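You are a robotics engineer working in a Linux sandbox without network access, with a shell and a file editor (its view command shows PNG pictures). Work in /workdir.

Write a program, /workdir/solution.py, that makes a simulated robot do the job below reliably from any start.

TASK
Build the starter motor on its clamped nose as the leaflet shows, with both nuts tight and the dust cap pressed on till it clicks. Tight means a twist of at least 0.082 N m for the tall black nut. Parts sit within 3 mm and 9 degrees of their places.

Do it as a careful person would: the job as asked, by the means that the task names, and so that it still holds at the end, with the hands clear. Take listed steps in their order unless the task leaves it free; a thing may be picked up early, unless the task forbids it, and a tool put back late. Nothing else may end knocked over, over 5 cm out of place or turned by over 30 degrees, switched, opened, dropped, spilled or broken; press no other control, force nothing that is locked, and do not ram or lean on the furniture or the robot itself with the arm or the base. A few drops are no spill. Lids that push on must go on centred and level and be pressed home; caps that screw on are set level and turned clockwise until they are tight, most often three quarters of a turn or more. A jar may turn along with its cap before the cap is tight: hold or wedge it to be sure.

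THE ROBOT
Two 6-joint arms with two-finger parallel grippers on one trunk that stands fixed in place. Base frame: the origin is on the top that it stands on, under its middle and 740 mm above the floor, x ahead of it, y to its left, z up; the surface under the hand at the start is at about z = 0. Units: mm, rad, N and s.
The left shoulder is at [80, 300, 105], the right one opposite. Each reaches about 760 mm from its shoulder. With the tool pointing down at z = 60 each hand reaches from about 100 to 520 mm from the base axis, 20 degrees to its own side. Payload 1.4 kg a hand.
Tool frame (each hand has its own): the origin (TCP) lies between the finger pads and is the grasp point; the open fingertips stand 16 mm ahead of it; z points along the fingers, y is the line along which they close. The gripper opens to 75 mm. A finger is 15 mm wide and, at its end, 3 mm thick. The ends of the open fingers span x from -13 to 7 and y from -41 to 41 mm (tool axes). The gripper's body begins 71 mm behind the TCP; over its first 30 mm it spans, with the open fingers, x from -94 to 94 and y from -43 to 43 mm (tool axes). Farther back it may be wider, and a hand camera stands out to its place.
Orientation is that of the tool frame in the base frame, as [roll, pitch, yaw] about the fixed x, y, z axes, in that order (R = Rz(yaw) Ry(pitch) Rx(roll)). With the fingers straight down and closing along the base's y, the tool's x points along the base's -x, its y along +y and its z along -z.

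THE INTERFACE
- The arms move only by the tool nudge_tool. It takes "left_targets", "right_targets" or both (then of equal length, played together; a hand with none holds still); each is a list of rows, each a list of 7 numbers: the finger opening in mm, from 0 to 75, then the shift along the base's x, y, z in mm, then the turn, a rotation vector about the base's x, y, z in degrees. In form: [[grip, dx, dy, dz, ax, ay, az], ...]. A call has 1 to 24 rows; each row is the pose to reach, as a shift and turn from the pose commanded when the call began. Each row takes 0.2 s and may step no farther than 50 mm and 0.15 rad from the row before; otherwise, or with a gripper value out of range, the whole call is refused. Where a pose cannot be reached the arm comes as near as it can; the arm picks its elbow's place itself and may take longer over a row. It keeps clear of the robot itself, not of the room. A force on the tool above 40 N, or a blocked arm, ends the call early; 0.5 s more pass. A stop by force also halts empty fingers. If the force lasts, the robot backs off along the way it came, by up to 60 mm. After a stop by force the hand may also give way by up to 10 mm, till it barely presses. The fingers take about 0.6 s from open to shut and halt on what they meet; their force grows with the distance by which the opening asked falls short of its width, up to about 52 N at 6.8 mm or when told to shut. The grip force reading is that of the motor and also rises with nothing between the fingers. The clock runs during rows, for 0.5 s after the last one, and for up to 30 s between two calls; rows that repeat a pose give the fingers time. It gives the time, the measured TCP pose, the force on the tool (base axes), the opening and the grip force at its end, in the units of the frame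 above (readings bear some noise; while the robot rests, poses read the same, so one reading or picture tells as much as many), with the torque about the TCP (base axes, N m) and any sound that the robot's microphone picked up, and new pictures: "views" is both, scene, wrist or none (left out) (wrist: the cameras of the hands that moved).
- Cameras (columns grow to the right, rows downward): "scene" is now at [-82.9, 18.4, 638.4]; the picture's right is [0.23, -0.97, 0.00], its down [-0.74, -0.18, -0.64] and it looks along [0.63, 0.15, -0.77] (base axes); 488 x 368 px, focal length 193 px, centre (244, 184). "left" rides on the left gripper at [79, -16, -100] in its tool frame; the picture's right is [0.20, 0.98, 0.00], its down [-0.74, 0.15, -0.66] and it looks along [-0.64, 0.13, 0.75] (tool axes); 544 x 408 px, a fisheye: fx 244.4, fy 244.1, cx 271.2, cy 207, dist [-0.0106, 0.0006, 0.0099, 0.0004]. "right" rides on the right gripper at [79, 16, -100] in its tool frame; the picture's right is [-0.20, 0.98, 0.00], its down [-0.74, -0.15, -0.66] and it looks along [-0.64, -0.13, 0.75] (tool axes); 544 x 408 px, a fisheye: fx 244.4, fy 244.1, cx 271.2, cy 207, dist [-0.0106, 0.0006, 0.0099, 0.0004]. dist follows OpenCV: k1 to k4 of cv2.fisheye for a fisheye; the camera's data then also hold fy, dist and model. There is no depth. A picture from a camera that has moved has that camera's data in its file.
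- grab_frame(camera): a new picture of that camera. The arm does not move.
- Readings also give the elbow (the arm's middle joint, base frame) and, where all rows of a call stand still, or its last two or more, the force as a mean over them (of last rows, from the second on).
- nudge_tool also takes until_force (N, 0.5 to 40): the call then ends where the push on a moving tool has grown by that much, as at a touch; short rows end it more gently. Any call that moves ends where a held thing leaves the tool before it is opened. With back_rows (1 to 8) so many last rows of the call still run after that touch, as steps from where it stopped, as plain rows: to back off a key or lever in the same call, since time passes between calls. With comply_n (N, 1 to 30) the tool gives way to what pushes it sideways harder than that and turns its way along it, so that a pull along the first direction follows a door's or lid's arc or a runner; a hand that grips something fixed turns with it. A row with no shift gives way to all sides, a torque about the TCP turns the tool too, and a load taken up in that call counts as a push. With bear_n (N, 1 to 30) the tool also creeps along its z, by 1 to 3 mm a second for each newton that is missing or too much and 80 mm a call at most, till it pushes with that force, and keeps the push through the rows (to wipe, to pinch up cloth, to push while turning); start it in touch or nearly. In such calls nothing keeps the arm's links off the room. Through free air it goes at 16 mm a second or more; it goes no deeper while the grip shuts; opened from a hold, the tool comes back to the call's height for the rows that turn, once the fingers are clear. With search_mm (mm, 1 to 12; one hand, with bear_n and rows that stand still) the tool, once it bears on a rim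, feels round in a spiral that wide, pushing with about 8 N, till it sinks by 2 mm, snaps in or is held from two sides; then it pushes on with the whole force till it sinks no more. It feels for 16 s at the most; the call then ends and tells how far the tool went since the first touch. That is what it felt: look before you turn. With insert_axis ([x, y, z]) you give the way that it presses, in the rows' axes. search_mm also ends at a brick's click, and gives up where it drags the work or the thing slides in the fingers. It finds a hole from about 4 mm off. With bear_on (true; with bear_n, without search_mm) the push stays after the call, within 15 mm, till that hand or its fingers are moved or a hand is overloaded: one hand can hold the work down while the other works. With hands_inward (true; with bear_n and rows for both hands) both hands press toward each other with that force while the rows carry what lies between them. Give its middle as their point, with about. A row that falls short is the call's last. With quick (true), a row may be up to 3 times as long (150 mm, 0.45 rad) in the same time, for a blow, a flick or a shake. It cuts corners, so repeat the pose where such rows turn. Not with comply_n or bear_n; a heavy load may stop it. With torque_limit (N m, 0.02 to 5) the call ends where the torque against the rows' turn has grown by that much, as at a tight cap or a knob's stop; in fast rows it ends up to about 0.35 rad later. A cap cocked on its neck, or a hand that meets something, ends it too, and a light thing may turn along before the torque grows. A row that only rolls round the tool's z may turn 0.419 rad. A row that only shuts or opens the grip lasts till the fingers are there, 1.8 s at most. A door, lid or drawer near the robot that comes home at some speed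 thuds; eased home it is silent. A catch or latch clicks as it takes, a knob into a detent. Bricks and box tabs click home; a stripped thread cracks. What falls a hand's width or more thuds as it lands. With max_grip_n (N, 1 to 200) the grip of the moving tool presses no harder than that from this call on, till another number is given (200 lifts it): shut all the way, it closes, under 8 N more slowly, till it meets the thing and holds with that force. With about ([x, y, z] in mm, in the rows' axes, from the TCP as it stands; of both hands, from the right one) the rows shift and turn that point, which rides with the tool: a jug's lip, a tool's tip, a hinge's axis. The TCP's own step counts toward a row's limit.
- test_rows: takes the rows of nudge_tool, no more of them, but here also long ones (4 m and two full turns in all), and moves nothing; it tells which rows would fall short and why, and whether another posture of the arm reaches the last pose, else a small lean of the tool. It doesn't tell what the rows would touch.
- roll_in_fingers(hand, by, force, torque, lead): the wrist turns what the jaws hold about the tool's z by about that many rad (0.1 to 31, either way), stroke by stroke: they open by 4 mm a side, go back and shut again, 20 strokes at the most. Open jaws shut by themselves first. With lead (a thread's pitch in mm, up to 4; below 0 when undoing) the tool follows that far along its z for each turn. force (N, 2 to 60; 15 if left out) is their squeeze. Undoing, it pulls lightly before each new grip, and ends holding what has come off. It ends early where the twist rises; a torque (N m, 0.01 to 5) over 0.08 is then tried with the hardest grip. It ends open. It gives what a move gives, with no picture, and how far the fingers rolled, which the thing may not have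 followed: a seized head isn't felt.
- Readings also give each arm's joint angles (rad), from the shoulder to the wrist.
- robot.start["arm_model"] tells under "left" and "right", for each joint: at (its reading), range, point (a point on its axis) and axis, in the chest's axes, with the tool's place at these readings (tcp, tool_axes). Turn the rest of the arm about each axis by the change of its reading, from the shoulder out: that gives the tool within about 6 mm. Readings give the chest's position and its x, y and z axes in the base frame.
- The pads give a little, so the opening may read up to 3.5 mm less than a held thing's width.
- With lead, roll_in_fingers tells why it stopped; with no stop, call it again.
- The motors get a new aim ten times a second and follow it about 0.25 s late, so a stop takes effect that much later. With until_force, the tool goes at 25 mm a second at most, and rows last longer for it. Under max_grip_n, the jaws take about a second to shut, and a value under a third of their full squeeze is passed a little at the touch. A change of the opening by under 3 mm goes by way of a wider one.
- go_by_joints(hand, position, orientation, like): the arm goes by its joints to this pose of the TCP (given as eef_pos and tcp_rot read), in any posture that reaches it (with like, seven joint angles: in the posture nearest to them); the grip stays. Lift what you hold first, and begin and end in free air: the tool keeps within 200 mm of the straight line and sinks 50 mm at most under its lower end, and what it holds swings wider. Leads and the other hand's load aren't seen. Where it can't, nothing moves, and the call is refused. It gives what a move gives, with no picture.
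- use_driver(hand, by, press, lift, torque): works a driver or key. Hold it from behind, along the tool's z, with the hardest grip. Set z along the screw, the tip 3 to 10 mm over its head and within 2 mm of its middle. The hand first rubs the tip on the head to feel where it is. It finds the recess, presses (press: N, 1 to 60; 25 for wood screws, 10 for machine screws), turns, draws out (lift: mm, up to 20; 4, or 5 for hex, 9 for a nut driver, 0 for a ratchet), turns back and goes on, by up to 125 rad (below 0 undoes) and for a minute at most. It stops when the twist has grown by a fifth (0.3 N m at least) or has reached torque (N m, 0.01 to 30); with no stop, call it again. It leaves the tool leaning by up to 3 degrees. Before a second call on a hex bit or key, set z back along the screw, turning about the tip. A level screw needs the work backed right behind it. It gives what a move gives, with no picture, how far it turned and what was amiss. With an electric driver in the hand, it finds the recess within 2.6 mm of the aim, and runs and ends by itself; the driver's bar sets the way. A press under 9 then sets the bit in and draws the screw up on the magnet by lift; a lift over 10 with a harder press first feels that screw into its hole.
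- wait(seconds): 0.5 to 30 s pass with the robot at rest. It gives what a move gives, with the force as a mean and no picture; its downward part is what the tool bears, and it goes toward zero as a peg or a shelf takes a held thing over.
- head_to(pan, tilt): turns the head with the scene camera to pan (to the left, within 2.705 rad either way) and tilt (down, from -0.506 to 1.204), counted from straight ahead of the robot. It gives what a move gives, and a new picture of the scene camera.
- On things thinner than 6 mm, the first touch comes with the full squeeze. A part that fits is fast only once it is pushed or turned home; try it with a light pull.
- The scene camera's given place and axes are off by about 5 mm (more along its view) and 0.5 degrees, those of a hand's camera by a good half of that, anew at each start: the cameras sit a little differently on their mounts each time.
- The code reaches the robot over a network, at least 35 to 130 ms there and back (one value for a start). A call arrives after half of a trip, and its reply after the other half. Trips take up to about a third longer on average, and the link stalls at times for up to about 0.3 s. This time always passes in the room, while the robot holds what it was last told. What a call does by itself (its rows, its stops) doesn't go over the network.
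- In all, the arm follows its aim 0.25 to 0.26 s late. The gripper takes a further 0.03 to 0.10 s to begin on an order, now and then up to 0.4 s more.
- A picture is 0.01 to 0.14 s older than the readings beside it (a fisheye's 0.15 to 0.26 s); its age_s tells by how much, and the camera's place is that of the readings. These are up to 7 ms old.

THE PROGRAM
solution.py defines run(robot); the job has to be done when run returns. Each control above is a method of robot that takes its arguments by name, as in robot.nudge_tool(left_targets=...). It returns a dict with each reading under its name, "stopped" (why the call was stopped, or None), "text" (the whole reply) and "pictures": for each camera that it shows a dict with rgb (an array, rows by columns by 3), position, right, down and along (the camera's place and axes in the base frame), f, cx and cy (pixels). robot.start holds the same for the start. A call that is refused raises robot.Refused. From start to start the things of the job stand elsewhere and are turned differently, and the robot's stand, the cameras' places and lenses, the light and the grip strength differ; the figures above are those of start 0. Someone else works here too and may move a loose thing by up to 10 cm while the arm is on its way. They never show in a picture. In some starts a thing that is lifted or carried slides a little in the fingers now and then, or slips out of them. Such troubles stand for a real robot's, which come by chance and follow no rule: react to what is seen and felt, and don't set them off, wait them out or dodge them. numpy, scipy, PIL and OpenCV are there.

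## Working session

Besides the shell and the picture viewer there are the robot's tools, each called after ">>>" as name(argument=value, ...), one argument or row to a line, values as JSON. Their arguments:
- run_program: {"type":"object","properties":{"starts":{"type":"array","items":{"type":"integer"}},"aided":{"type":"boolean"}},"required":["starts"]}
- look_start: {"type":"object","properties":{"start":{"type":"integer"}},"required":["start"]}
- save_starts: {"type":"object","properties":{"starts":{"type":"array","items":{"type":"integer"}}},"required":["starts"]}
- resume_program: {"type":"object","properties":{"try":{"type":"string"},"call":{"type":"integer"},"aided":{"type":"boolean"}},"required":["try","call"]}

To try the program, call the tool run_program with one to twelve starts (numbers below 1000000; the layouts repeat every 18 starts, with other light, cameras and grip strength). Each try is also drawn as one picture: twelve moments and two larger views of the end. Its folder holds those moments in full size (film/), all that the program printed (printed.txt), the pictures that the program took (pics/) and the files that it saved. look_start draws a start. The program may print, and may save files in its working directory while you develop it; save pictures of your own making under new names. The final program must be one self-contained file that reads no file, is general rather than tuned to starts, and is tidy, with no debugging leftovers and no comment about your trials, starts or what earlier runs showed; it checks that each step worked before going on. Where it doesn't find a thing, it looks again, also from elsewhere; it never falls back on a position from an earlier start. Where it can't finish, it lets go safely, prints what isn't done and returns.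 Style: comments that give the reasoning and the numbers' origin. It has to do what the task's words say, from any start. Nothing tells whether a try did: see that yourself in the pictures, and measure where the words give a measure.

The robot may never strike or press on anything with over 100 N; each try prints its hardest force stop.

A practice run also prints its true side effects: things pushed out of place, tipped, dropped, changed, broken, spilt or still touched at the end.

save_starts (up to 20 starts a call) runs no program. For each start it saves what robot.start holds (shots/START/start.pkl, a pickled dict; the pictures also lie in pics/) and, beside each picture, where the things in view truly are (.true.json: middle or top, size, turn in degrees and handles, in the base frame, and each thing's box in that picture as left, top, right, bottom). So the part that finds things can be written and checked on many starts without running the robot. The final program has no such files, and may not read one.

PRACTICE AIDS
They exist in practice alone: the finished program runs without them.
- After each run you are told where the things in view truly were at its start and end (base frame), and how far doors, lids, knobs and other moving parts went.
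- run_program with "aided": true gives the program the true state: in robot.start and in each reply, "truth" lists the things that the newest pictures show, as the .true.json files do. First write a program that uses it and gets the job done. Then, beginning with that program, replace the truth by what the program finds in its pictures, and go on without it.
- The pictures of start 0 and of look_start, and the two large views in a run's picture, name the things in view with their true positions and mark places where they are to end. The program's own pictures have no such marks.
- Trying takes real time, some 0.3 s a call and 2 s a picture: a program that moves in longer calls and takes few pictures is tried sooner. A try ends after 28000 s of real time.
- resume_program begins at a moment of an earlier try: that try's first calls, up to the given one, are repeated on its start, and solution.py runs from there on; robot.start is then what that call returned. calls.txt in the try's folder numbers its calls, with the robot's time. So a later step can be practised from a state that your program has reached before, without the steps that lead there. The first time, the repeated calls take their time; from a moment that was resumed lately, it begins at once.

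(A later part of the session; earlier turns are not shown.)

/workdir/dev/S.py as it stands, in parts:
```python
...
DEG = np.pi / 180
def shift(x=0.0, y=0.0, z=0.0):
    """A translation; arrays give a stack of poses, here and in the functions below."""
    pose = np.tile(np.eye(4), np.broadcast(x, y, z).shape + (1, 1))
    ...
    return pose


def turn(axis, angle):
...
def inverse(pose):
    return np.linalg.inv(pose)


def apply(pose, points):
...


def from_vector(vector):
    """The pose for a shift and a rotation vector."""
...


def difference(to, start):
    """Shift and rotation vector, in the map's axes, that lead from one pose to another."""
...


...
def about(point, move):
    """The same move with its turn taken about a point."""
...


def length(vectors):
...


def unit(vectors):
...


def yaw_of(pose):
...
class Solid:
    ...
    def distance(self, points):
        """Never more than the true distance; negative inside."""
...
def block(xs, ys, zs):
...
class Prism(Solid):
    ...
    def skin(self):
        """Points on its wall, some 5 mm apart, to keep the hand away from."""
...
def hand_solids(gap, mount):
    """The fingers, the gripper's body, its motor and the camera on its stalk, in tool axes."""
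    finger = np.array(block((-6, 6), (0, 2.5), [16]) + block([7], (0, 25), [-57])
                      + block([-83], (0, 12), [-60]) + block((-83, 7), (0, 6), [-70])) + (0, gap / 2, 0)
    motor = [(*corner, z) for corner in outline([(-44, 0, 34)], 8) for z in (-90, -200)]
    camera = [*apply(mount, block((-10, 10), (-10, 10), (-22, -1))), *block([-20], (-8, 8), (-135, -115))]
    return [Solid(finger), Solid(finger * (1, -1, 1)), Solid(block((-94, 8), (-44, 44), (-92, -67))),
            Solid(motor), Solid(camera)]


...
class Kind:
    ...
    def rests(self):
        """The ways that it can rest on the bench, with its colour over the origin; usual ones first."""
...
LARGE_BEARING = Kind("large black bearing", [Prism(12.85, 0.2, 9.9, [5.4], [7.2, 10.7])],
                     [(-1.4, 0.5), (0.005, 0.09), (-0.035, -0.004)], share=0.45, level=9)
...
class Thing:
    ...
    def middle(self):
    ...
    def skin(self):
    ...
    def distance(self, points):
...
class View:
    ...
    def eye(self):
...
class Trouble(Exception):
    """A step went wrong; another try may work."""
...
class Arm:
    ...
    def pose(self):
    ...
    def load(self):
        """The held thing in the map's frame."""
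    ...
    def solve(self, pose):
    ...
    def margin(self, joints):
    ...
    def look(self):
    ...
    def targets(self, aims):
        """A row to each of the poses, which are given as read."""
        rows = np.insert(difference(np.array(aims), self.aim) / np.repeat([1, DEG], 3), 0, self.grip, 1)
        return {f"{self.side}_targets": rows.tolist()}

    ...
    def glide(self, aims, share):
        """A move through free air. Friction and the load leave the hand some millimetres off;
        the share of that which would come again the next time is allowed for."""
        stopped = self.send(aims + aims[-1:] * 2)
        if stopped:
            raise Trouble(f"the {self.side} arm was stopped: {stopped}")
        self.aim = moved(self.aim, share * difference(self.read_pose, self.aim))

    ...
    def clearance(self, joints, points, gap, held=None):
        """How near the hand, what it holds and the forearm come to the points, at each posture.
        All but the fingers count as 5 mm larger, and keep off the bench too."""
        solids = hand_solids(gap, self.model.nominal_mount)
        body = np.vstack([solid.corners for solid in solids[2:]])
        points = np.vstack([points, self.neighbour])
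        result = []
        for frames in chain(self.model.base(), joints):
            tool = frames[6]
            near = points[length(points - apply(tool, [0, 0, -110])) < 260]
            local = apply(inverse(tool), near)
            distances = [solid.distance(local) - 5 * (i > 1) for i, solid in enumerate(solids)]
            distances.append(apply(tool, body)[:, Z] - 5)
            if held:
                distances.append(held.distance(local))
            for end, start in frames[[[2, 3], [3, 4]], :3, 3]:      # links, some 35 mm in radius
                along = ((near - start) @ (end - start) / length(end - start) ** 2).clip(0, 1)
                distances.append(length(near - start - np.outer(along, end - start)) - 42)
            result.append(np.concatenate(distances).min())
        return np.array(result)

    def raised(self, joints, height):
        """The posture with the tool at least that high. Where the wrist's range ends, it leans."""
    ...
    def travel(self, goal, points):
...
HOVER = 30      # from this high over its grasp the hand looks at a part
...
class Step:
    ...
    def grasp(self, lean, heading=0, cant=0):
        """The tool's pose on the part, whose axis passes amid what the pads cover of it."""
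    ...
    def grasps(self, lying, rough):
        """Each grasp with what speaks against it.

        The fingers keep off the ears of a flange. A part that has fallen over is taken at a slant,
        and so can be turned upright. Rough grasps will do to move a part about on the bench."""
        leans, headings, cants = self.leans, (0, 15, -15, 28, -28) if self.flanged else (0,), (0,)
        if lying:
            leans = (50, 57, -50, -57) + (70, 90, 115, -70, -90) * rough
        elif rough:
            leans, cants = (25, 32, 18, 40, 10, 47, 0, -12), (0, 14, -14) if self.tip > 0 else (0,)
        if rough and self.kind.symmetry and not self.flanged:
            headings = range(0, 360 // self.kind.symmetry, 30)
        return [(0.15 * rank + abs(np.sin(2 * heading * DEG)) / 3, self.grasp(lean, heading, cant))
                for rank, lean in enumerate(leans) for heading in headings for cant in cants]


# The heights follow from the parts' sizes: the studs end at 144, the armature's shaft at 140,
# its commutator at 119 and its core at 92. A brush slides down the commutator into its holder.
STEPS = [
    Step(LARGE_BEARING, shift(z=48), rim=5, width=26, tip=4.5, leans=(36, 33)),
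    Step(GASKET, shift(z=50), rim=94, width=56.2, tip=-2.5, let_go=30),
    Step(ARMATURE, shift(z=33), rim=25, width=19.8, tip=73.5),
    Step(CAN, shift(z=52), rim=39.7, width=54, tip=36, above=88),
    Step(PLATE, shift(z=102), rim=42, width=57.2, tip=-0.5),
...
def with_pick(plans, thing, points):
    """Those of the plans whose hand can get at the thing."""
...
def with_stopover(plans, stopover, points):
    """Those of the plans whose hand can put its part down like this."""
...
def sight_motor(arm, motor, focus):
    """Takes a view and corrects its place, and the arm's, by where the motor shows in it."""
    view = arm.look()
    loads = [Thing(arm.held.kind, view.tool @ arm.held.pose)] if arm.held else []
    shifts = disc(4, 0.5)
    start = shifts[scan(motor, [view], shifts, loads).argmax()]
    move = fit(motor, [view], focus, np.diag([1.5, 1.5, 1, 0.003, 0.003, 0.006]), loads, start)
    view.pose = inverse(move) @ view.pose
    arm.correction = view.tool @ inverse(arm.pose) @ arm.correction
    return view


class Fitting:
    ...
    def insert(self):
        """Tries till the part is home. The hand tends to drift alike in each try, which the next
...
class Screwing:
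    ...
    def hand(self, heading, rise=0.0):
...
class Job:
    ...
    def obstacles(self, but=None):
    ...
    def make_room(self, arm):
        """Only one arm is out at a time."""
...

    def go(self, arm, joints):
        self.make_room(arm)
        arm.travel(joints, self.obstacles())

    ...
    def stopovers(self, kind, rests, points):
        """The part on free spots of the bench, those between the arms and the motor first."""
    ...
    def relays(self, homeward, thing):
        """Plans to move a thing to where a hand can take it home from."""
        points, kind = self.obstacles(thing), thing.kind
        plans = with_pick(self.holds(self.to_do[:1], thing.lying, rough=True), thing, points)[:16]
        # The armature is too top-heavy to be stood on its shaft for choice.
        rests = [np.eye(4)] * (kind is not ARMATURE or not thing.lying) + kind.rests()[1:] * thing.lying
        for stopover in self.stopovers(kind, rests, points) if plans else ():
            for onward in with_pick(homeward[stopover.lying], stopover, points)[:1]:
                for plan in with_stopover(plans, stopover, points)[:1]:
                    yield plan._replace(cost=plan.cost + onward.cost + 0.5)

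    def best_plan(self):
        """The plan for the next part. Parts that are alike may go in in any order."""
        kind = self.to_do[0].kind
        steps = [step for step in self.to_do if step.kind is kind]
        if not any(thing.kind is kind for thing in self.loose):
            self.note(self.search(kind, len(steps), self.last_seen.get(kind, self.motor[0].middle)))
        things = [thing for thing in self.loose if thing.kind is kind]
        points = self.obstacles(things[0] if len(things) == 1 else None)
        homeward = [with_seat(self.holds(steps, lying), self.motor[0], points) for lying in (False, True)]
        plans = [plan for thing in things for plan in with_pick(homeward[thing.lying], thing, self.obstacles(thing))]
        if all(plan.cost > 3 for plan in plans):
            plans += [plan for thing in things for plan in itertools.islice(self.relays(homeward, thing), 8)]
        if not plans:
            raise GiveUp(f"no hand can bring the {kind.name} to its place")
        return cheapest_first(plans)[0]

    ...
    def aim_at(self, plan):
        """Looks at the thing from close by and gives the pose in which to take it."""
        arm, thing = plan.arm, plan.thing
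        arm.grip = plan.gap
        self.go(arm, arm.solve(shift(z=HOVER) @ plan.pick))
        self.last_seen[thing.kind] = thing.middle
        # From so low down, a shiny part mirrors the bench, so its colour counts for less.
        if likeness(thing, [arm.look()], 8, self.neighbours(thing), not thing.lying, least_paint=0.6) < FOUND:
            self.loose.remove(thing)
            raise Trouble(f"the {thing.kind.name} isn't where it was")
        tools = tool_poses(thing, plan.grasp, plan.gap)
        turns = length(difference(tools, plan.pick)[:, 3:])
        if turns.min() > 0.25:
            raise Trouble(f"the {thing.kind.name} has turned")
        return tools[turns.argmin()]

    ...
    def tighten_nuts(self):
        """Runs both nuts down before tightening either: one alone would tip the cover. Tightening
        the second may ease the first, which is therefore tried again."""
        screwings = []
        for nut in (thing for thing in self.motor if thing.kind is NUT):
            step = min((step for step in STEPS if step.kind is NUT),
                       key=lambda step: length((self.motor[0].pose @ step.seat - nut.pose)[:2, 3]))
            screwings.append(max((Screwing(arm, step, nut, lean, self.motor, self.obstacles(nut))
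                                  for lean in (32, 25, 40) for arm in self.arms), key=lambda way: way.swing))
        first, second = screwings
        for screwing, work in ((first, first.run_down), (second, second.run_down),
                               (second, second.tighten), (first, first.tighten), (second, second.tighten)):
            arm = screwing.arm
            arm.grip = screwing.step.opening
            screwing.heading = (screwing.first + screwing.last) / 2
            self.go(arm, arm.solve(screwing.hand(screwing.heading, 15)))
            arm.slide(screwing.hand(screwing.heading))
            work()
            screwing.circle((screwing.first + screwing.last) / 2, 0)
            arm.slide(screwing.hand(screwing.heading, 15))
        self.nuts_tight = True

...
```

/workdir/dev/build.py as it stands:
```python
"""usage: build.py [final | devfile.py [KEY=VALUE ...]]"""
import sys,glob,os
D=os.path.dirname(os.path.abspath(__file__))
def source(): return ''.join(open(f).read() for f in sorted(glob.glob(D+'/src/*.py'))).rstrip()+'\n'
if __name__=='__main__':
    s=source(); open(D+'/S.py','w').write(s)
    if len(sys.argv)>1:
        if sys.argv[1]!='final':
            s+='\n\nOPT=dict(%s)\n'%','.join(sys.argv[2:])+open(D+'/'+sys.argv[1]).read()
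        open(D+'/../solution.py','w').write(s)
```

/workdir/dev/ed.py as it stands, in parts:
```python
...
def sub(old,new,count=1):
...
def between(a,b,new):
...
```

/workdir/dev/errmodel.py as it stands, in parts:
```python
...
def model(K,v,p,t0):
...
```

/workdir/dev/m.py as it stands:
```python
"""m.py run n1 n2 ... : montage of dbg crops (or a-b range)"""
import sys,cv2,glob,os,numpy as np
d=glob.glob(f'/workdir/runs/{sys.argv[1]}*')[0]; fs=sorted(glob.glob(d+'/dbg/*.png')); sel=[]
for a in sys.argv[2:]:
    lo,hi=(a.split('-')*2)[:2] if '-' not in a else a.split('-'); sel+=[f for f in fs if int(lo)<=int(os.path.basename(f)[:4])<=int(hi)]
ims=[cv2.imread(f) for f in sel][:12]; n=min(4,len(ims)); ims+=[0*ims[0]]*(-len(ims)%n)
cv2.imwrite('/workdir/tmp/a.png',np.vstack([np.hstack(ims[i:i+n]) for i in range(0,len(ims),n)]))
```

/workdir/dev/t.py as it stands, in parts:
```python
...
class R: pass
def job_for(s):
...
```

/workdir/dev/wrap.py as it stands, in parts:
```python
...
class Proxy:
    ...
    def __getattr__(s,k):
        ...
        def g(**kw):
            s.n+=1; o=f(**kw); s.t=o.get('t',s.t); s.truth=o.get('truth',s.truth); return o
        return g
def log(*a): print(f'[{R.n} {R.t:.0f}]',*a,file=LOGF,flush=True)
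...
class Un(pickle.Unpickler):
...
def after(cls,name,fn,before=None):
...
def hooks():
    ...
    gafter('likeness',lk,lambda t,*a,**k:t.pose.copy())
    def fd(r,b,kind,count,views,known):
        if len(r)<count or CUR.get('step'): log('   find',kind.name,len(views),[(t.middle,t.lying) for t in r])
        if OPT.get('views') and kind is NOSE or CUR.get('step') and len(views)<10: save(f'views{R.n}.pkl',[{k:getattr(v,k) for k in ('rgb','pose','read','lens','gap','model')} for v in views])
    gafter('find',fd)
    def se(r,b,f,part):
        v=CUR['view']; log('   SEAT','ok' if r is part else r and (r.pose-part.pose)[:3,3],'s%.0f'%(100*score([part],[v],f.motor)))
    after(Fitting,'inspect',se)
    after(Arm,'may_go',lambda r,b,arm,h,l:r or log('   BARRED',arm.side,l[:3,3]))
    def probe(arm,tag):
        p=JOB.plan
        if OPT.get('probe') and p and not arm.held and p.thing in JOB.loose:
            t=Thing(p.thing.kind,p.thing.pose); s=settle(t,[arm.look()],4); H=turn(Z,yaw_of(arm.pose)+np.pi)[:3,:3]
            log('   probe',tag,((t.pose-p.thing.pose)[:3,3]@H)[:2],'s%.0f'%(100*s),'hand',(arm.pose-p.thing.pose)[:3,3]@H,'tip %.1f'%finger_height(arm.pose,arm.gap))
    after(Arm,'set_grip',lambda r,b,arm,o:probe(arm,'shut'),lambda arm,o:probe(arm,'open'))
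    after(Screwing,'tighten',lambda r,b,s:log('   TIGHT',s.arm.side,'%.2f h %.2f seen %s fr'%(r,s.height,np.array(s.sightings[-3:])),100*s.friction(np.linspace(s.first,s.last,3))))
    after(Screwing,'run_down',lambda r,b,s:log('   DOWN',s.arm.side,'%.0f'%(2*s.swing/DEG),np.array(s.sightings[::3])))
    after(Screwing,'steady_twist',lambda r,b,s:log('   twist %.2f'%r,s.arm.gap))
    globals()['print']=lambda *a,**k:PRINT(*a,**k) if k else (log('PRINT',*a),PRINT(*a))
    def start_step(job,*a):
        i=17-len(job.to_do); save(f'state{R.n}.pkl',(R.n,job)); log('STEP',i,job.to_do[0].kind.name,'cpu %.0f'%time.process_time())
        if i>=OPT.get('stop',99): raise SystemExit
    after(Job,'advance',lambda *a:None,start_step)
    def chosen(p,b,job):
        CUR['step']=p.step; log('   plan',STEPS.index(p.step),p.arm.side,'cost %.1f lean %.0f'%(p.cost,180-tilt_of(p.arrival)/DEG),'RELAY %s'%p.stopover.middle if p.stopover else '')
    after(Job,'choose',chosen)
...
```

View /workdir/tmp/a.png

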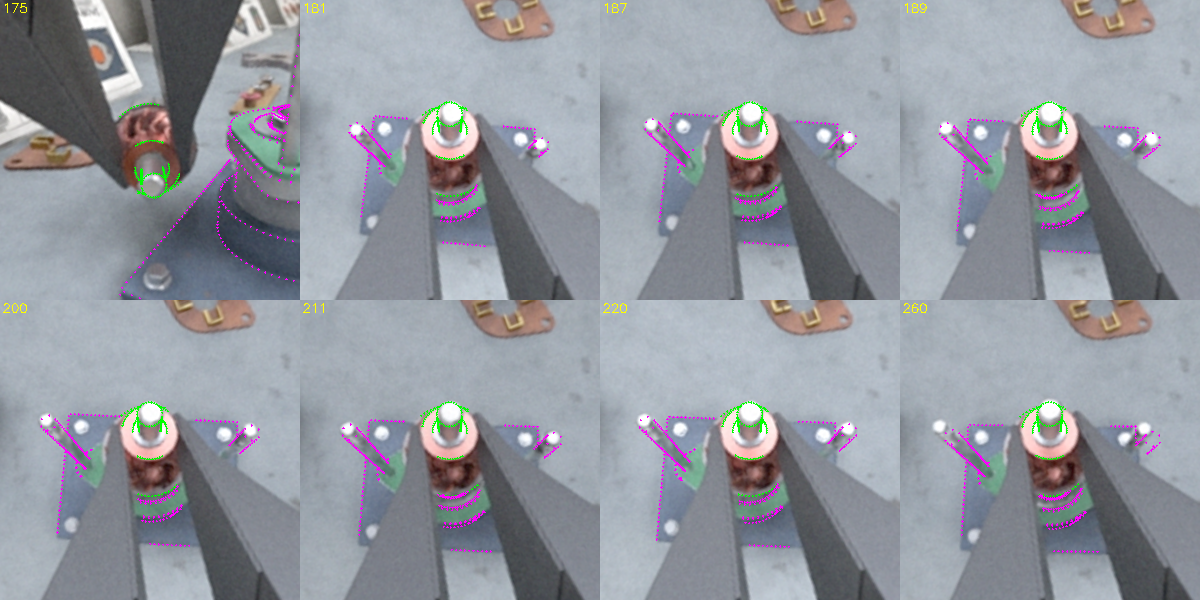

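```bash
cd /workdir/dev && export OMP_NUM_THREADS=1 && cat > e1.py <<'E'
from ed import *
between("    finger = np.array(block((-6, 6)","    motor = [(*corner","""    finger = np.array(block((-6, 6), (0, 2.5), [16]) + block((-83, 7), (0, 24), [-58])
                      + block((-83, 7), (0, 6), [-70])) + (0, gap / 2, 0)
""")
sub("tip=4.5, leans=(36, 33)),","tip=5, leans=(-18, -24, -13, 15)),")
sub("# its commutator at 119 and its core at 92. A brush slides down the commutator into its holder.\n",
"""# its commutator at 119 and its core at 92. A brush slides down the commutator into its holder.
# The fingers' roots are too thick to pass between the studs, so with the large bearing the hand
# leans backward, out of their way.
""")
sub("leans = (50, 57, -50, -57) + (70, 90, 115, -70, -90) * rough","leans = (50, 57) + (70, 90, -90, -70, 115, -57, -50) * rough")
between('        """A row to each of the poses, which are given as read."""','        return {f"{self.side}_targets"','''        """A row to each of the poses, which are given as read. A turn may go on past 180 degrees."""
        rows = np.insert(difference(np.array(aims), self.aim) / np.repeat([1, DEG], 3), 0, self.grip, 1)
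        for before, row in zip(rows[:, 4:], rows[1:, 4:]):
            row -= 360 * unit(row) * (length(row - before) > 180)
''')
sub('''    def go(self, arm, joints):
        self.make_room(arm)
''','''    def go(self, arm, joints, opening=None):
        self.make_room(arm)
        if opening is not None:
            if length((arm.pose - self.motor[0].pose)[:2, 3]) < 120 and arm.pose[Z, 3] < 160:
                arm.travel(arm.raised(arm.joints, 170), self.obstacles())       # out from among the studs
            arm.grip = opening
''')
sub('''        arm.grip = plan.gap
        self.go(arm, arm.solve(shift(z=HOVER) @ plan.pick))''','''        self.go(arm, arm.solve(shift(z=HOVER) @ plan.pick), plan.gap)''')
sub('''            arm.grip = screwing.step.opening
''','')
sub("self.go(arm, arm.solve(screwing.hand(screwing.heading, 15)))","self.go(arm, arm.solve(screwing.hand(screwing.heading, 15)), screwing.step.opening)")
sub('''by where the motor shows in it."""
    view = arm.look()
''','''by where the motor shows in it.

    One view tells little of the tilt, so the turn found before fades lest its errors add up."""
    error = difference(arm.correction, np.eye(4))
    arm.correction = about(focus, from_vector(error * np.repeat([0, -0.3], 3))) @ arm.correction
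    view = arm.look()
''')
between("        # The armature is too top-heavy","    def best_plan",'''        for rests in [kind.rests()[1:]] * thing.lying + [[np.eye(4)]]:      # the armature is top-heavy
            for stopover in self.stopovers(kind, rests, points) if plans else ():
                for onward in with_pick(homeward[stopover.lying], stopover, points)[:1]:
                    for plan in with_stopover(plans, stopover, points)[:1]:
                        yield plan._replace(cost=plan.cost + onward.cost + 0.5)

''')
sub("    after(Arm,'may_go',","    after(Arm,'allows',lambda r,b,arm,p:r or log('   SHORT',R.last['text'][:330]))\n    after(Arm,'may_go',")
sub("s.n+=1; o=f(**kw);","s.n+=1; s.last=o=f(**kw);")
E
python e1.py; python build.py wrap.py views=1 stop=5; cat > x2.py <<'E'
from t import *
def show(p): return '%s %s c%.1f lean %.0f head %.0f room %.1f %s'%(p.step.kind.name[-8:],p.arm.side,p.cost,np.arctan2(p.grasp[2,0],-p.grasp[2,2])/-DEG,yaw_of(p.place@turn(Z,np.pi))/DEG,p.arm.clearance(p.arm.solve(p.place)[None],J.motor[0].skin[J.motor[0].skin[:,2]>60],p.step.releasing)[0],'R %s %s'%(p.stopover.middle,p.stopover.lying) if p.stopover else '')
for s in range(12):
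    J=job_for(s)
    try: print(s,show(J.best_plan()))
    except GiveUp: print(s,'XX')
n,J=Un(open('/workdir/runs/032_start27/state161.pkl','rb')).load(); t0=time.time(); print(show(J.best_plan()),time.time()-t0)
E
python x2.py
```

```text
0  bearing right c1.9 lean -24 head 165 room 1.8 
1  bearing right c0.9 lean -24 head 178 room 6.0 
2  bearing left c2.2 lean -24 head -162 room 1.8 
3  bearing left c2.2 lean -24 head -166 room 1.8 
4  bearing right c1.8 lean -24 head 165 room 1.8 
5  bearing left c2.6 lean -24 head -166 room 1.8 
6 XX
7  bearing left c1.8 lean -24 head -163 room 1.8 
8  bearing left c2.4 lean -13 head -2 room 1.2 
9  bearing left c1.8 lean -24 head -165 room 1.8 
10  bearing left c2.1 lean -24 head -165 room 1.8 
11  bearing left c1.8 lean -24 head -165 room 1.8 
armature left c4.2 lean -70 head -120 room 63.2 R [242.8 124.2  18.7] True 0.9203462600708008
```

```bash
cd /workdir/dev && export OMP_NUM_THREADS=1 && cat > x2.py <<'E'
from t import *
st=STEPS[0]
for s in (0,6,8):
    J=job_for(s); print('layout',s,J.motor[0].middle,[t.middle for t in J.loose if t.kind is LARGE_BEARING]); P=J.obstacles(); P=P[P[:,2]>60]
    for lean in (-30,-24,-18,-13,-9,-5,12,15,18):
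        o=[]
        for a in J.arms:
          for h in (0,7,-7,90,-90,180,172,-172,165,-165):
            T=shift(*J.motor[0].middle[:2],48)@turn(Z,h*DEG)@st.grasp(lean); q=a.solve(np.array([T,shift(z=17)@T])); m=a.margin(q).min()
            if m>-.03:
                r=a.clearance(q,P,30).min()
                if r>0: o.append('%s%d:%.0f/%.0f'%(a.side[0],h,100*m,r))
        print(' ',lean,*o)
E
python x2.py
```

```text
layout 0 [360.2  31.1  72.0] [array([151.7,  47.8,   5.0])]
  -30 l-172:-0/6 l-165:15/3 r172:13/6 r165:28/3
  -24 l-172:-2/4 l-165:12/2 r172:11/3 r165:25/2
  -18 r172:8/1
  -13
  -9
  -5
  12
  15
  18
layout 6 [342.8  25.0  72.0] [array([426.2, -37.5,   5.0])]
  -30
  -24
  -18 l-172:-2/1
  -13
  -9
  -5
  12
  15
  18
layout 8 [353.7 322.9  72.0] [array([210.2, 482.1,   5.0])]
  -30
  -24
  -18
  -13 l0:2/1
  -9
  -5
  12
  15
  18
```

```bash
cd /workdir/dev && export OMP_NUM_THREADS=1 && cat > e1.py <<'E'
from ed import *
sub("""        All but the fingers count as 5 mm larger, and keep off the bench too.\"\"\"""","""        What is farther back than the fingers counts as a little larger, and keeps off the bench too.\"\"\"""")
sub("[solid.distance(local) - 5 * (i > 1) for i, solid in enumerate(solids)]","[solid.distance(local) - spare for solid, spare in zip(solids, (0, 0, 1, 5, 5))]")
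E
python e1.py; python build.py wrap.py views=1 stop=5; python x2.py; cat > x3.py <<'E'
from t import *
J=job_for(6); a=J.arms[1]; T=shift(*J.motor[0].middle[:2],48)@turn(Z,172*DEG)@STEPS[0].grasp(-24); print(a.margin(a.solve(T)))
for t in J.loose+J.motor+J.racks+[None]:
    P=t.skin if t else J.clutter; d=[s.distance(apply(inverse(T),P)) for s in hand_solids(30,a.model.nominal_mount)]
    if np.min(d)<8: print(t and (t.kind.name,t.middle),np.min(d,1),P[np.min(d,0).argmin()])
E
python x3.py
```

```text
layout 0 [360.2  31.1  72.0] [array([151.7,  47.8,   5.0])]
  -30 l-172:-0/6 l-165:15/3 r172:13/6 r165:28/3
  -24 l-172:-2/4 l-165:12/2 r172:11/3 r165:25/2
  -18 r172:8/1
  -13
  -9
  -5
  12 l-90:28/1 r90:18/1
  15 l-90:33/2 r90:25/2
  18
layout 6 [342.8  25.0  72.0] [array([426.2, -37.5,   5.0])]
  -30
  -24
  -18 l-172:-2/1
  -13
  -9
  -5
  12 l-90:34/1 r90:33/1
  15 l-90:39/2 r90:40/2
  18
layout 8 [353.7 322.9  72.0] [array([210.2, 482.1,   5.0])]
  -30
  -24
  -18
  -13 l0:2/2
  -9
  -5
  12 l90:30/1 l-90:27/1
  15 l90:30/2 l-90:26/2
  18
0.03069981530786947
('starter armature', array([259.7,  19.3,  53.5])) [-7.3 18.2  0.6 23.6 55.1] [266.7  12.3  86.0]
('nose', array([342.8,  25.0,  72.0])) [ 0.4  0.6 14.8 42.3 38.1] [337.5  11.0  53.0]
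```

```bash
cd /workdir/dev && export OMP_NUM_THREADS=1 && cat > e1.py <<'E'
from ed import *
sub("tip=5, leans=(-18, -24, -13, 15)),","tip=4.5, leans=(15, 13, -24, -18), let_go=1),")
sub("""# The fingers' roots are too thick to pass between the studs, so with the large bearing the hand
# leans backward, out of their way.
""","""# With the large bearing, the hand goes so deep that it clears the studs only at these few leans.
""")
sub('raise Trouble(f"the {self.side} arm was stopped: {stopped}")','raise Trouble(stopped.split(" (the")[0].split(";")[0])')
sub("globals()['print']=lambda *a,**k:PRINT(*a,**k) if k else (log('PRINT',*a),PRINT(*a))","globals()['print']=lambda *a,**k:PRINT(*a,**k) if k else (log('PRINT',*a),PRINT(R.n,a[0][-70:]))")
E
python e1.py; python build.py wrap.py views=1
```

```text
(no output)
```

>>> run_program(
  starts=[19,26,27,24],
)

```text
start 19: the program ran to its end; ended at 743 s after 583 calls; force stops 0; side effects: none; picture: runs/033_start19/film.png
truly, at the start (base frame, mm): large black bearing middle [125.0, -66.0, 5.0], turned -37.0 degrees; green starter gasket middle [171.0, 252.0, 12.0], turned -88.0 degrees; starter armature middle [347.0, 213.0, 54.0], turned 93.0 degrees; black magnet can middle [416.0, 293.0, 25.0], turned -90.0 degrees; brown brush plate middle [159.0, 124.0, 5.0], turned 100.0 degrees; carbon brush middle [364.0, 123.0, 8.0], turned 154.0 degrees; carbon brush middle [366.0, -242.0, 8.0], turned -29.0 degrees; red thrust washer middle [274.0, -111.0, 15.0], turned -104.0 degrees; alloy end cover middle [372.0, -124.0, 14.0], turned -67.0 degrees; small blue bearing middle [366.0, -284.0, 5.0], turned 37.0 degrees; steel stud washer middle [263.0, -153.0, 15.0], turned -104.0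 degrees; steel stud washer middle [253.0, -196.0, 15.0], turned -104.0 degrees; tall black nut middle [337.0, 33.0, 6.0], turned 157.0 degrees; tall black nut middle [528.0, -243.0, 6.0], turned 148.0 degrees; orange dust cap middle [94.0, -141.0, 7.0], turned 137.0 degrees; five-pole core middle [335.0, -426.0, 6.0], turned -76.0 degrees
truly, at the end (base frame, mm): large black bearing middle [248.0, 30.0, 53.0], turned -13.0 degrees; green starter gasket middle [248.0, 30.0, 51.0], turned -90.0 degrees; starter armature middle [325.0, 310.0, 19.0], turned 10.0 degrees; black magnet can middle [416.0, 293.0, 25.0], turned -90.0 degrees; brown brush plate middle [159.0, 124.0, 5.0], turned 100.0 degrees; carbon brush middle [364.0, 123.0, 8.0], turned 154.0 degrees; carbon brush middle [136.0, -21.0, 8.0], turned -38.0 degrees; carbon brush middle [366.0, -242.0, 8.0], turned -29.0 degrees; alloy end cover middle [372.0, -124.0, 14.0], turned -67.0 degrees; small blue bearing middle [366.0, -284.0, 5.0], turned 37.0 degrees; tall black nut middle [337.0, 33.0, 6.0], turned 157.0 degrees; tall black nut middle [528.0, -243.0, 6.0], turned 148.0 degrees; orange dust cap middle [94.0, -141.0, 7.0], turned 137.0 degrees; copper lighting coil middle [223.0, -395.0, 15.0], turned 177.0 degrees; copper lighting coil middle [163.0, -360.0, 15.0], turned 174.0 degrees; green charging coil middle [163.0, -430.0, 15.0], turned -177.0 degrees
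175 Trying again: the right arm fell short
209 ying again: stopped in row 5 (left hand): the held thing left the tool
298 Trying again: the starter armature isn't where it was
326 Trying again: the starter armature isn't where it was
354 Trying again: the starter armature isn't where it was
382 Trying again: the starter armature isn't where it was
410 Trying again: the starter armature isn't where it was
438 Trying again: the starter armature isn't where it was
553 Trying again: the starter armature isn't where it was
581 Trying again: the starter armature isn't where it was
581 Stopped: the starter armature isn't where it was. Not done:

start 26: the program ran to its end; ended at 1437 s after 1064 calls; force stops 0; side effects: none; picture: runs/033_start26/film.png
truly, at the start (base frame, mm): large black bearing middle [200.0, 485.0, 5.0], turned -14.0 degrees; green starter gasket middle [268.0, 558.0, 12.0], turned -90.0 degrees; starter armature middle [431.0, 170.0, 54.0], turned -50.0 degrees; black magnet can middle [108.0, 535.0, 25.0], turned 50.0 degrees; brown brush plate middle [198.0, 383.0, 5.0], turned -41.0 degrees; carbon brush middle [499.0, 41.0, 8.0], turned 136.0 degrees; carbon brush middle [464.0, 309.0, 8.0], turned 2.0 degrees; carbon brush middle [274.0, 383.0, 8.0], turned 159.0 degrees; red thrust washer middle [352.0, 127.0, 15.0], turned -94.0 degrees; alloy end cover middle [125.0, 163.0, 14.0], turned 65.0 degrees; small blue bearing middle [420.0, 89.0, 5.0], turned 54.0 degrees; steel stud washer middle [350.0, 83.0, 15.0], turned -94.0 degrees; steel stud washer middle [347.0, 39.0, 15.0], turned -94.0 degrees; tall black nut middle [285.0, 480.0, 6.0], turned 51.0 degrees; tall black nut middle [452.0, 21.0, 6.0],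 turned 138.0 degrees; orange dust cap middle [322.0, 193.0, 7.0], turned 112.0 degrees
truly, at the end (base frame, mm): green starter gasket middle [349.0, 330.0, 51.0], turned -90.0 degrees; black magnet can middle [349.0, 330.0, 77.0], turned -31.0 degrees; brown brush plate middle [349.0, 330.0, 106.0], turned -90.0 degrees; alloy end cover middle [349.0, 330.0, 118.0], turned -90.0 degrees; steel stud washer middle [349.0, 366.0, 129.0], turned -75.0 degrees; steel stud washer middle [349.0, 294.0, 129.0], turned -41.0 degrees; tall black nut middle [348.0, 366.0, 135.0], turned 26.0 degrees; tall black nut middle [348.0, 294.0, 135.0], turned 55.0 degrees; orange dust cap middle [349.0, 330.0, 135.0], turned 141.0 degrees; cream source coil middle [264.0, -200.0, 18.0], turned -176.0 degrees; green charging coil middle [323.0, -165.0, 15.0], turned -173.0 degrees; armature holder middle [378.0, 485.0, 16.0], turned -90.0 degrees; green charging coil middle [263.0, -130.0, 15.0], turned -177.0 degrees; gasket rest middle [268.0, 558.0, 6.0], turned -90.0 degrees; slotted washer holder middle [273.0, -565.0, 7.0], turned -90.0 degrees; drilled pin holder middle [363.0, -565.0, 9.0], turned -90.0 degrees
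173 Trying again: the black magnet can isn't where it was
350 Trying again: the fingers missed the carbon brush
365 Trying again: the fingers missed the carbon brush
378 Trying again: the fingers missed the carbon brush
392 Trying again: the fingers missed the carbon brush
415 Trying again: the carbon brush has turned
553 Trying again: the steel stud washer isn't where it was
558 Trying again: the steel stud washer isn't where it was
1062 The motor is built.

start 27: the program ran to its end; ended at 576 s after 428 calls; force stops 0; side effects: none; picture: runs/033_start27/film.png
truly, at the start (base frame, mm): large black bearing middle [255.0, 177.0, 5.0], turned 150.0 degrees; green starter gasket middle [158.0, 158.0, 12.0], turned -103.0 degrees; starter armature middle [408.0, 39.0, 19.0], turned -49.0 degrees; black magnet can middle [555.0, 316.0, 25.0], turned 161.0 degrees; brown brush plate middle [495.0, -6.0, 5.0], turned -114.0 degrees; carbon brush middle [305.0, -190.0, 8.0], turned 153.0 degrees; carbon brush middle [373.0, -101.0, 8.0], turned 40.0 degrees; carbon brush middle [501.0, -183.0, 8.0], turned -16.0 degrees; carbon brush middle [256.0, -74.0, 8.0], turned 139.0 degrees; red thrust washer middle [412.0, -155.0, 15.0], turned -87.0 degrees; alloy end cover middle [149.0, 24.0, 14.0], turned -128.0 degrees; small blue bearing middle [498.0, -270.0, 5.0], turned 142.0 degrees; steel stud washer middle [414.0, -199.0, 15.0], turned -87.0 degrees; steel stud washer middle [417.0, -243.0, 15.0], turned -87.0 degrees; tall black nut middle [303.0, -116.0, 6.0], turned -72.0 degrees; tall black nut middle [307.0, -255.0, 6.0], turned 69.0 degrees
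truly, at the end (base frame, mm): large black bearing middle [348.0, 30.0, 53.0], turned 90.0 degrees; green starter gasket middle [348.0, 30.0, 51.0], turned -90.0 degrees; starter armature middle [408.0, 39.0, 19.0], turned -49.0 degrees; black magnet can middle [555.0, 316.0, 25.0], turned 161.0 degrees; brown brush plate middle [495.0, -6.0, 5.0], turned -114.0 degrees; carbon brush middle [305.0, -190.0, 8.0], turned 153.0 degrees; carbon brush middle [373.0, -101.0, 8.0], turned 40.0 degrees; carbon brush middle [501.0, -183.0, 8.0], turned -16.0 degrees; red thrust washer middle [412.0, -155.0, 15.0], turned -87.0 degrees; alloy end cover middle [149.0, 24.0, 14.0], turned -128.0 degrees; small blue bearing middle [498.0, -270.0, 5.0], turned 142.0 degrees; steel stud washer middle [414.0, -199.0, 15.0], turned -87.0 degrees; steel stud washer middle [417.0, -243.0, 15.0], turned -87.0 degrees; tall black nut middle [307.0, -255.0, 6.0], turned 69.0 degrees; orange dust cap middle [605.0, -243.0, 7.0], turned 51.0 degrees; copper lighting coil middle [263.0, -360.0, 15.0], turned 174.0 degrees
154 Trying again: the green starter gasket has left the fingers
426 Stopped: the green starter gasket is nowhere to be seen. Not done:

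start 24: the program ran to its end; ended at 948 s after 766 calls; force stops 0; side effects: none; picture: runs/033_start24/film.png
truly, at the start (base frame, mm): large black bearing middle [433.0, -30.0, 5.0], turned 128.0 degrees; green starter gasket middle [310.0, 299.0, 12.0], turned -89.0 degrees; starter armature middle [265.0, 22.0, 54.0], turned 137.0 degrees; black magnet can middle [508.0, 319.0, 25.0], turned -65.0 degrees; brown brush plate middle [107.0, 148.0, 5.0], turned 35.0 degrees; carbon brush middle [415.0, -239.0, 8.0], turned 141.0 degrees; carbon brush middle [492.0, 74.0, 8.0], turned 64.0 degrees; carbon brush middle [360.0, 110.0, 8.0], turned 8.0 degrees; carbon brush middle [319.0, -270.0, 8.0], turned 104.0 degrees; red thrust washer middle [281.0, -102.0, 15.0], turned -117.0 degrees; alloy end cover middle [433.0, -144.0, 14.0], turned -150.0 degrees; small blue bearing middle [498.0, -315.0, 5.0], turned -30.0 degrees; steel stud washer middle [260.0, -141.0, 15.0], turned -117.0 degrees; steel stud washer middle [240.0, -180.0, 15.0], turned -117.0 degrees; tall black nut middle [431.0, 97.0, 6.0], turned 149.0 degrees; tall black nut middle [326.0, 120.0, 6.0], turned 128.0 degrees
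truly, at the end (base frame, mm): green starter gasket middle [348.0, 30.0, 51.0], turned -90.0 degrees; starter armature middle [348.0, 30.0, 86.0], turned 150.0 degrees; black magnet can middle [349.0, 30.0, 77.0], turned -127.0 degrees; brown brush plate middle [348.0, 30.0, 107.0], turned -90.0 degrees; carbon brush middle [360.0, 42.0, 113.0], turned -135.0 degrees; carbon brush middle [337.0, 42.0, 113.0], turned 134.0 degrees; carbon brush middle [337.0, 18.0, 113.0], turned -135.0 degrees; red thrust washer middle [348.0, 29.0, 121.0], turned -133.0 degrees; alloy end cover middle [349.0, 30.0, 119.0], turned -90.0 degrees; small blue bearing middle [348.0, 30.0, 133.0], turned -3.0 degrees; steel stud washer middle [260.0, -141.0, 15.0], turned -117.0 degrees; steel stud washer middle [347.0, -6.0, 129.0], turned -104.0 degrees; tall black nut middle [431.0, 97.0, 6.0], turned 149.0 degrees; tall black nut middle [326.0, 120.0, 6.0], turned 128.0 degrees; orange dust cap middle [346.0, -230.0, 7.0], turned 89.0 degrees; copper lighting coil middle [263.0, -360.0, 15.0], turned 174.0 degrees
201 Trying again: the right arm fell short
268 Trying again: the left arm fell short
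531 Trying again: the fingers missed the carbon brush
555 Trying again: the carbon brush has turned
593 Trying again: the fingers missed the carbon brush
600 Trying again: the carbon brush has turned
627 Trying again: the carbon brush has turned
766 opped: no hand can bring the steel stud washer to its place. Not done:
```

```bash
cd /workdir/dev && export OMP_NUM_THREADS=1; python pk.py 033;  python l.py 033_start19 140 330 | grep -v line_up | cut -c1-120 | head -60
```

```text
larbear 19: -.1,-1.2>-.2,.1/4 1.2,>1.3,1.3/4 -1.8,-1.2>-2.7,-.7/4 -.1,.4>-.2,.6/5 ..7 | 24: 1.1,0>-.5,.3+ | 26: -.1,.4>-.9,-.1+ | 27: -1.2,.3>-.5,/6
gregask 19: -.6,0>.2,.3+ | 24: ,-.4>.1,-.2+ | 26: -.3,.1>-.5,.4+ | 27: -.7,-.4>.4,-.7/3 -.4,1.1>-.3,1.4/3 -.5,-.9>-2.1,.1+
staarma 24: -.4,0>-.3,0+ | 26: -.3,-.7>-.6,-.5+
blacan 24: -.3,.7>-1.1,-.2+ | 26: -.9,-.1>-.7,.4+
broplat 24: .1,.3>-.8,+ | 26: -.2,.1>-.9,.4+
carbrus 24: 1.5,.7>1.7,-.2/5 .5,-1>.8,-1/2 -.6,.2>1.6,.2/1 -.3,.6>2.2,.5/1 ..5 | 24: .2,-.5>-1.4,-.2+ | 24: -.3,-.6>.8,.2/5 | 24: -1.4,-.3>-.9,-.2+ | 26: .3,.3>.2,+ | 26: -.3,.5>-.5,-.5+ | 26: -.3,.8>-.1,.8/3 -.6,.1>-.7,.5+ | 26: -.2,>-.3,-.3+
redwash 24: -.3,0>.8,.2+ | 26: -.2,-.4>-.9,0+
allcove 24: -.3,-.2>-.5,-.1+ | 26: -.5,.6>-.3,.4+ .6,.6>-.5,.7+
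smabear 24: -.7,>-1.7,.5+ | 26: -.3,.3>-.1,0+
stewash 24: -.9,-.2>-.7,.9+ | 26: -.4,-.4>-.3,-.2+ | 26: .2,-.3>-.3,-.5+
talnut 26: -1.1,.3>1.2,.3/5 -.8,-.1>-1.2,0+ | 26: -.8,.3>,-.7+
oracap 26: -.1,-1>.3,-.2+
143 r 4 d [.4 .6 -7.6] 0 g24.2 Fz10
144 peck m1.1/49 [-1.9 -.5 6.2]
151 peck m.3/49 [1 -.4 1.7]
153 sink m.4/50 [.0 -.1 1]
156 g m1.3/48
156 SEAT ok s44
[156 166] STEP 1 green starter gasket cpu 35
159 SHORT left hand would fall short: row 7, 8, 9, 10, 11, 12, 13, 14, 15, 16 (row 7: the arm would meet the robot's bod
159 BARRED left [173.5 251.8 25.5]
161 SHORT left hand would fall short: row 7, 8, 9, 10, 11, 12, 13, 14, 15, 16 (row 7: the arm would meet the robot's bod
161 BARRED left [172.3 251.9 25.5]
163 SHORT left hand would fall short: row 7, 8, 9, 10, 11, 12, 13, 14, 15, 16 (row 7: the arm would meet the robot's bod
163 BARRED left [173.3 250.9 25.6]
165 SHORT left hand would fall short: row 7, 8, 9, 10, 11, 12, 13, 14, 15, 16 (row 7: the arm would meet the robot's bod
165 BARRED left [172.4 251.1 25.6]
167 SHORT left hand would fall short: row 7, 8, 9, 10, 11, 12, 13, 14, 15, 16 (row 7: the arm would meet the robot's bod
167 BARRED left [172.3 252.4 25.2]
170 plan 1 right cost 1.4 lean 40
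174 like [173.5 250 12] [1.1 2.4 .0] 1 L51 s51 p98
175 PRINT Trying again: the right arm fell short
[175 187] STEP 1 green starter gasket cpu 42
177 plan 1 right cost 1.6 lean 40
180 like [173.7 247.8 12] [.2 -2.1 .0] -0 L54 s54 p98
185 load [-.7 .9 -.3] [.6 -.6 -.3] s60
192 peck m.2/49 [.2 .3 91.5]
193 r 15 d [-.2 1.4 -60.1] 0 {'until_force': 9} g54.3 Fz2
195 sink m.4/48 [-.2 -.1 30.5]
198 g m.6/47
198 SEAT ok s47
[198 212] STEP 2 starter armature cpu 45
202 plan 2 left cost .1 lean 25
205 like [346.2 204.6 53.5] [-1.2 .0 .0] 0 L33 s33 p68
209 l 5 d [.3 .2 29.8] 0 g9.9 Fz-0 stopped in row 5 (left hand): the held thing left the tool; the commanded pose is now
209 PRINT Trying again: stopped in row 5 (left hand): the held thing left the tool
[209 227] STEP 2 starter armature cpu 46
231 find starter armature 7 []
291 find starter armature 26 [(array([328.3, 301.2, 18.7]), True)]
295 plan 2 left cost .4 lean 50
298 like [327.6 301.2 18.7] [.2 .2 .0] 1 L18 s25 p42
298 PRINT Trying again: the starter armature isn't where it was
[298 345] STEP 2 starter armature cpu 68
320 find starter armature 7 [(array([327.7, 300.8, 18.7]), True)]
322 plan 2 left cost .6 lean 57
326 like [326.5 302.6 18.7] [-1.6 1.7 .0] -0 L17 s23 p43
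326 PRINT Trying again: the starter armature isn't where it was
[326 387] STEP 2 starter armature cpu 77
```

```bash
cd /workdir/dev && export OMP_NUM_THREADS=1 && python l.py 033_start19 80 152 -a | grep -B1 -E "peck|load|plan|like" | grep -v '^--' | cut -c1-100 | head -40; python l.py 033_start19 205 209 -a | cut -c1-80; rm -f ../tmp/a.png; python m.py 033_start19 90-108 151-156 205 298
```

```text
[84 80] STEP 0 large black bearing cpu 28
86 plan 0 right cost 1.1 lean 13
88 r 17 d [-168.6 357.7 -133.8] 52 g38.1 Fz2
89 like [117 -66.7 5] [-1.6 .6 .0] 0 L64 s64 p58
93 r 5 d [.3 -.9 30.1] 0 g24.2 Fz-1
94 load [1.7 .6 .1] [-.1 1 .0] s61
104 r 4 d [-1.1 .6 -7.3] 0 g24.2 Fz2
105 peck m.6/50 [-.2 .1 3.6]
111 r 4 d [.1 -.1 -9.1] 0 g24.2 Fz13
112 peck m1.1/50 [1.3 1.3 7.5]
120 r 4 d [-.8 .3 -8.8] 0 g24.2 Fz10
121 peck m1.1/50 [-2.7 -.7 6.1]
127 r 4 d [.5 .3 -8.5] 0 g24.2 Fz12
128 peck m.7/50 [-.2 .6 4.6]
134 r 4 d [.5 .5 -8.7] 0 g24.2 Fz2
135 peck m.6/50 [1.2 -.3 3.2]
143 r 4 d [.4 .6 -7.6] 0 g24.2 Fz10
144 peck m1.1/49 [-1.9 -.5 6.2]
150 r 4 d [-.2 .6 -8.8] 0 g24.2 Fz1
151 peck m.3/49 [1 -.4 1.7]
205 like [346.2 204.6 53.5] [-1.2 .0 .0] 0 L33 s33 p68
206 l 4 d [-.4 .7 -22.1] 0 g31.9 Fz2
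207 l 3 d [.2 -.2 -10.1] 0 g31.9 Fz1
208 l 2 d [.0 .0 .0] 0 g19.1 Fz1
209 l 5 d [.3 .2 29.8] 0 g9.9 Fz-0 stopped in row 5 (left hand): the held thing 
209 PRINT Trying again: stopped in row 5 (left hand): the held thing left the to
[209 227] STEP 2 starter armature cpu 46
```

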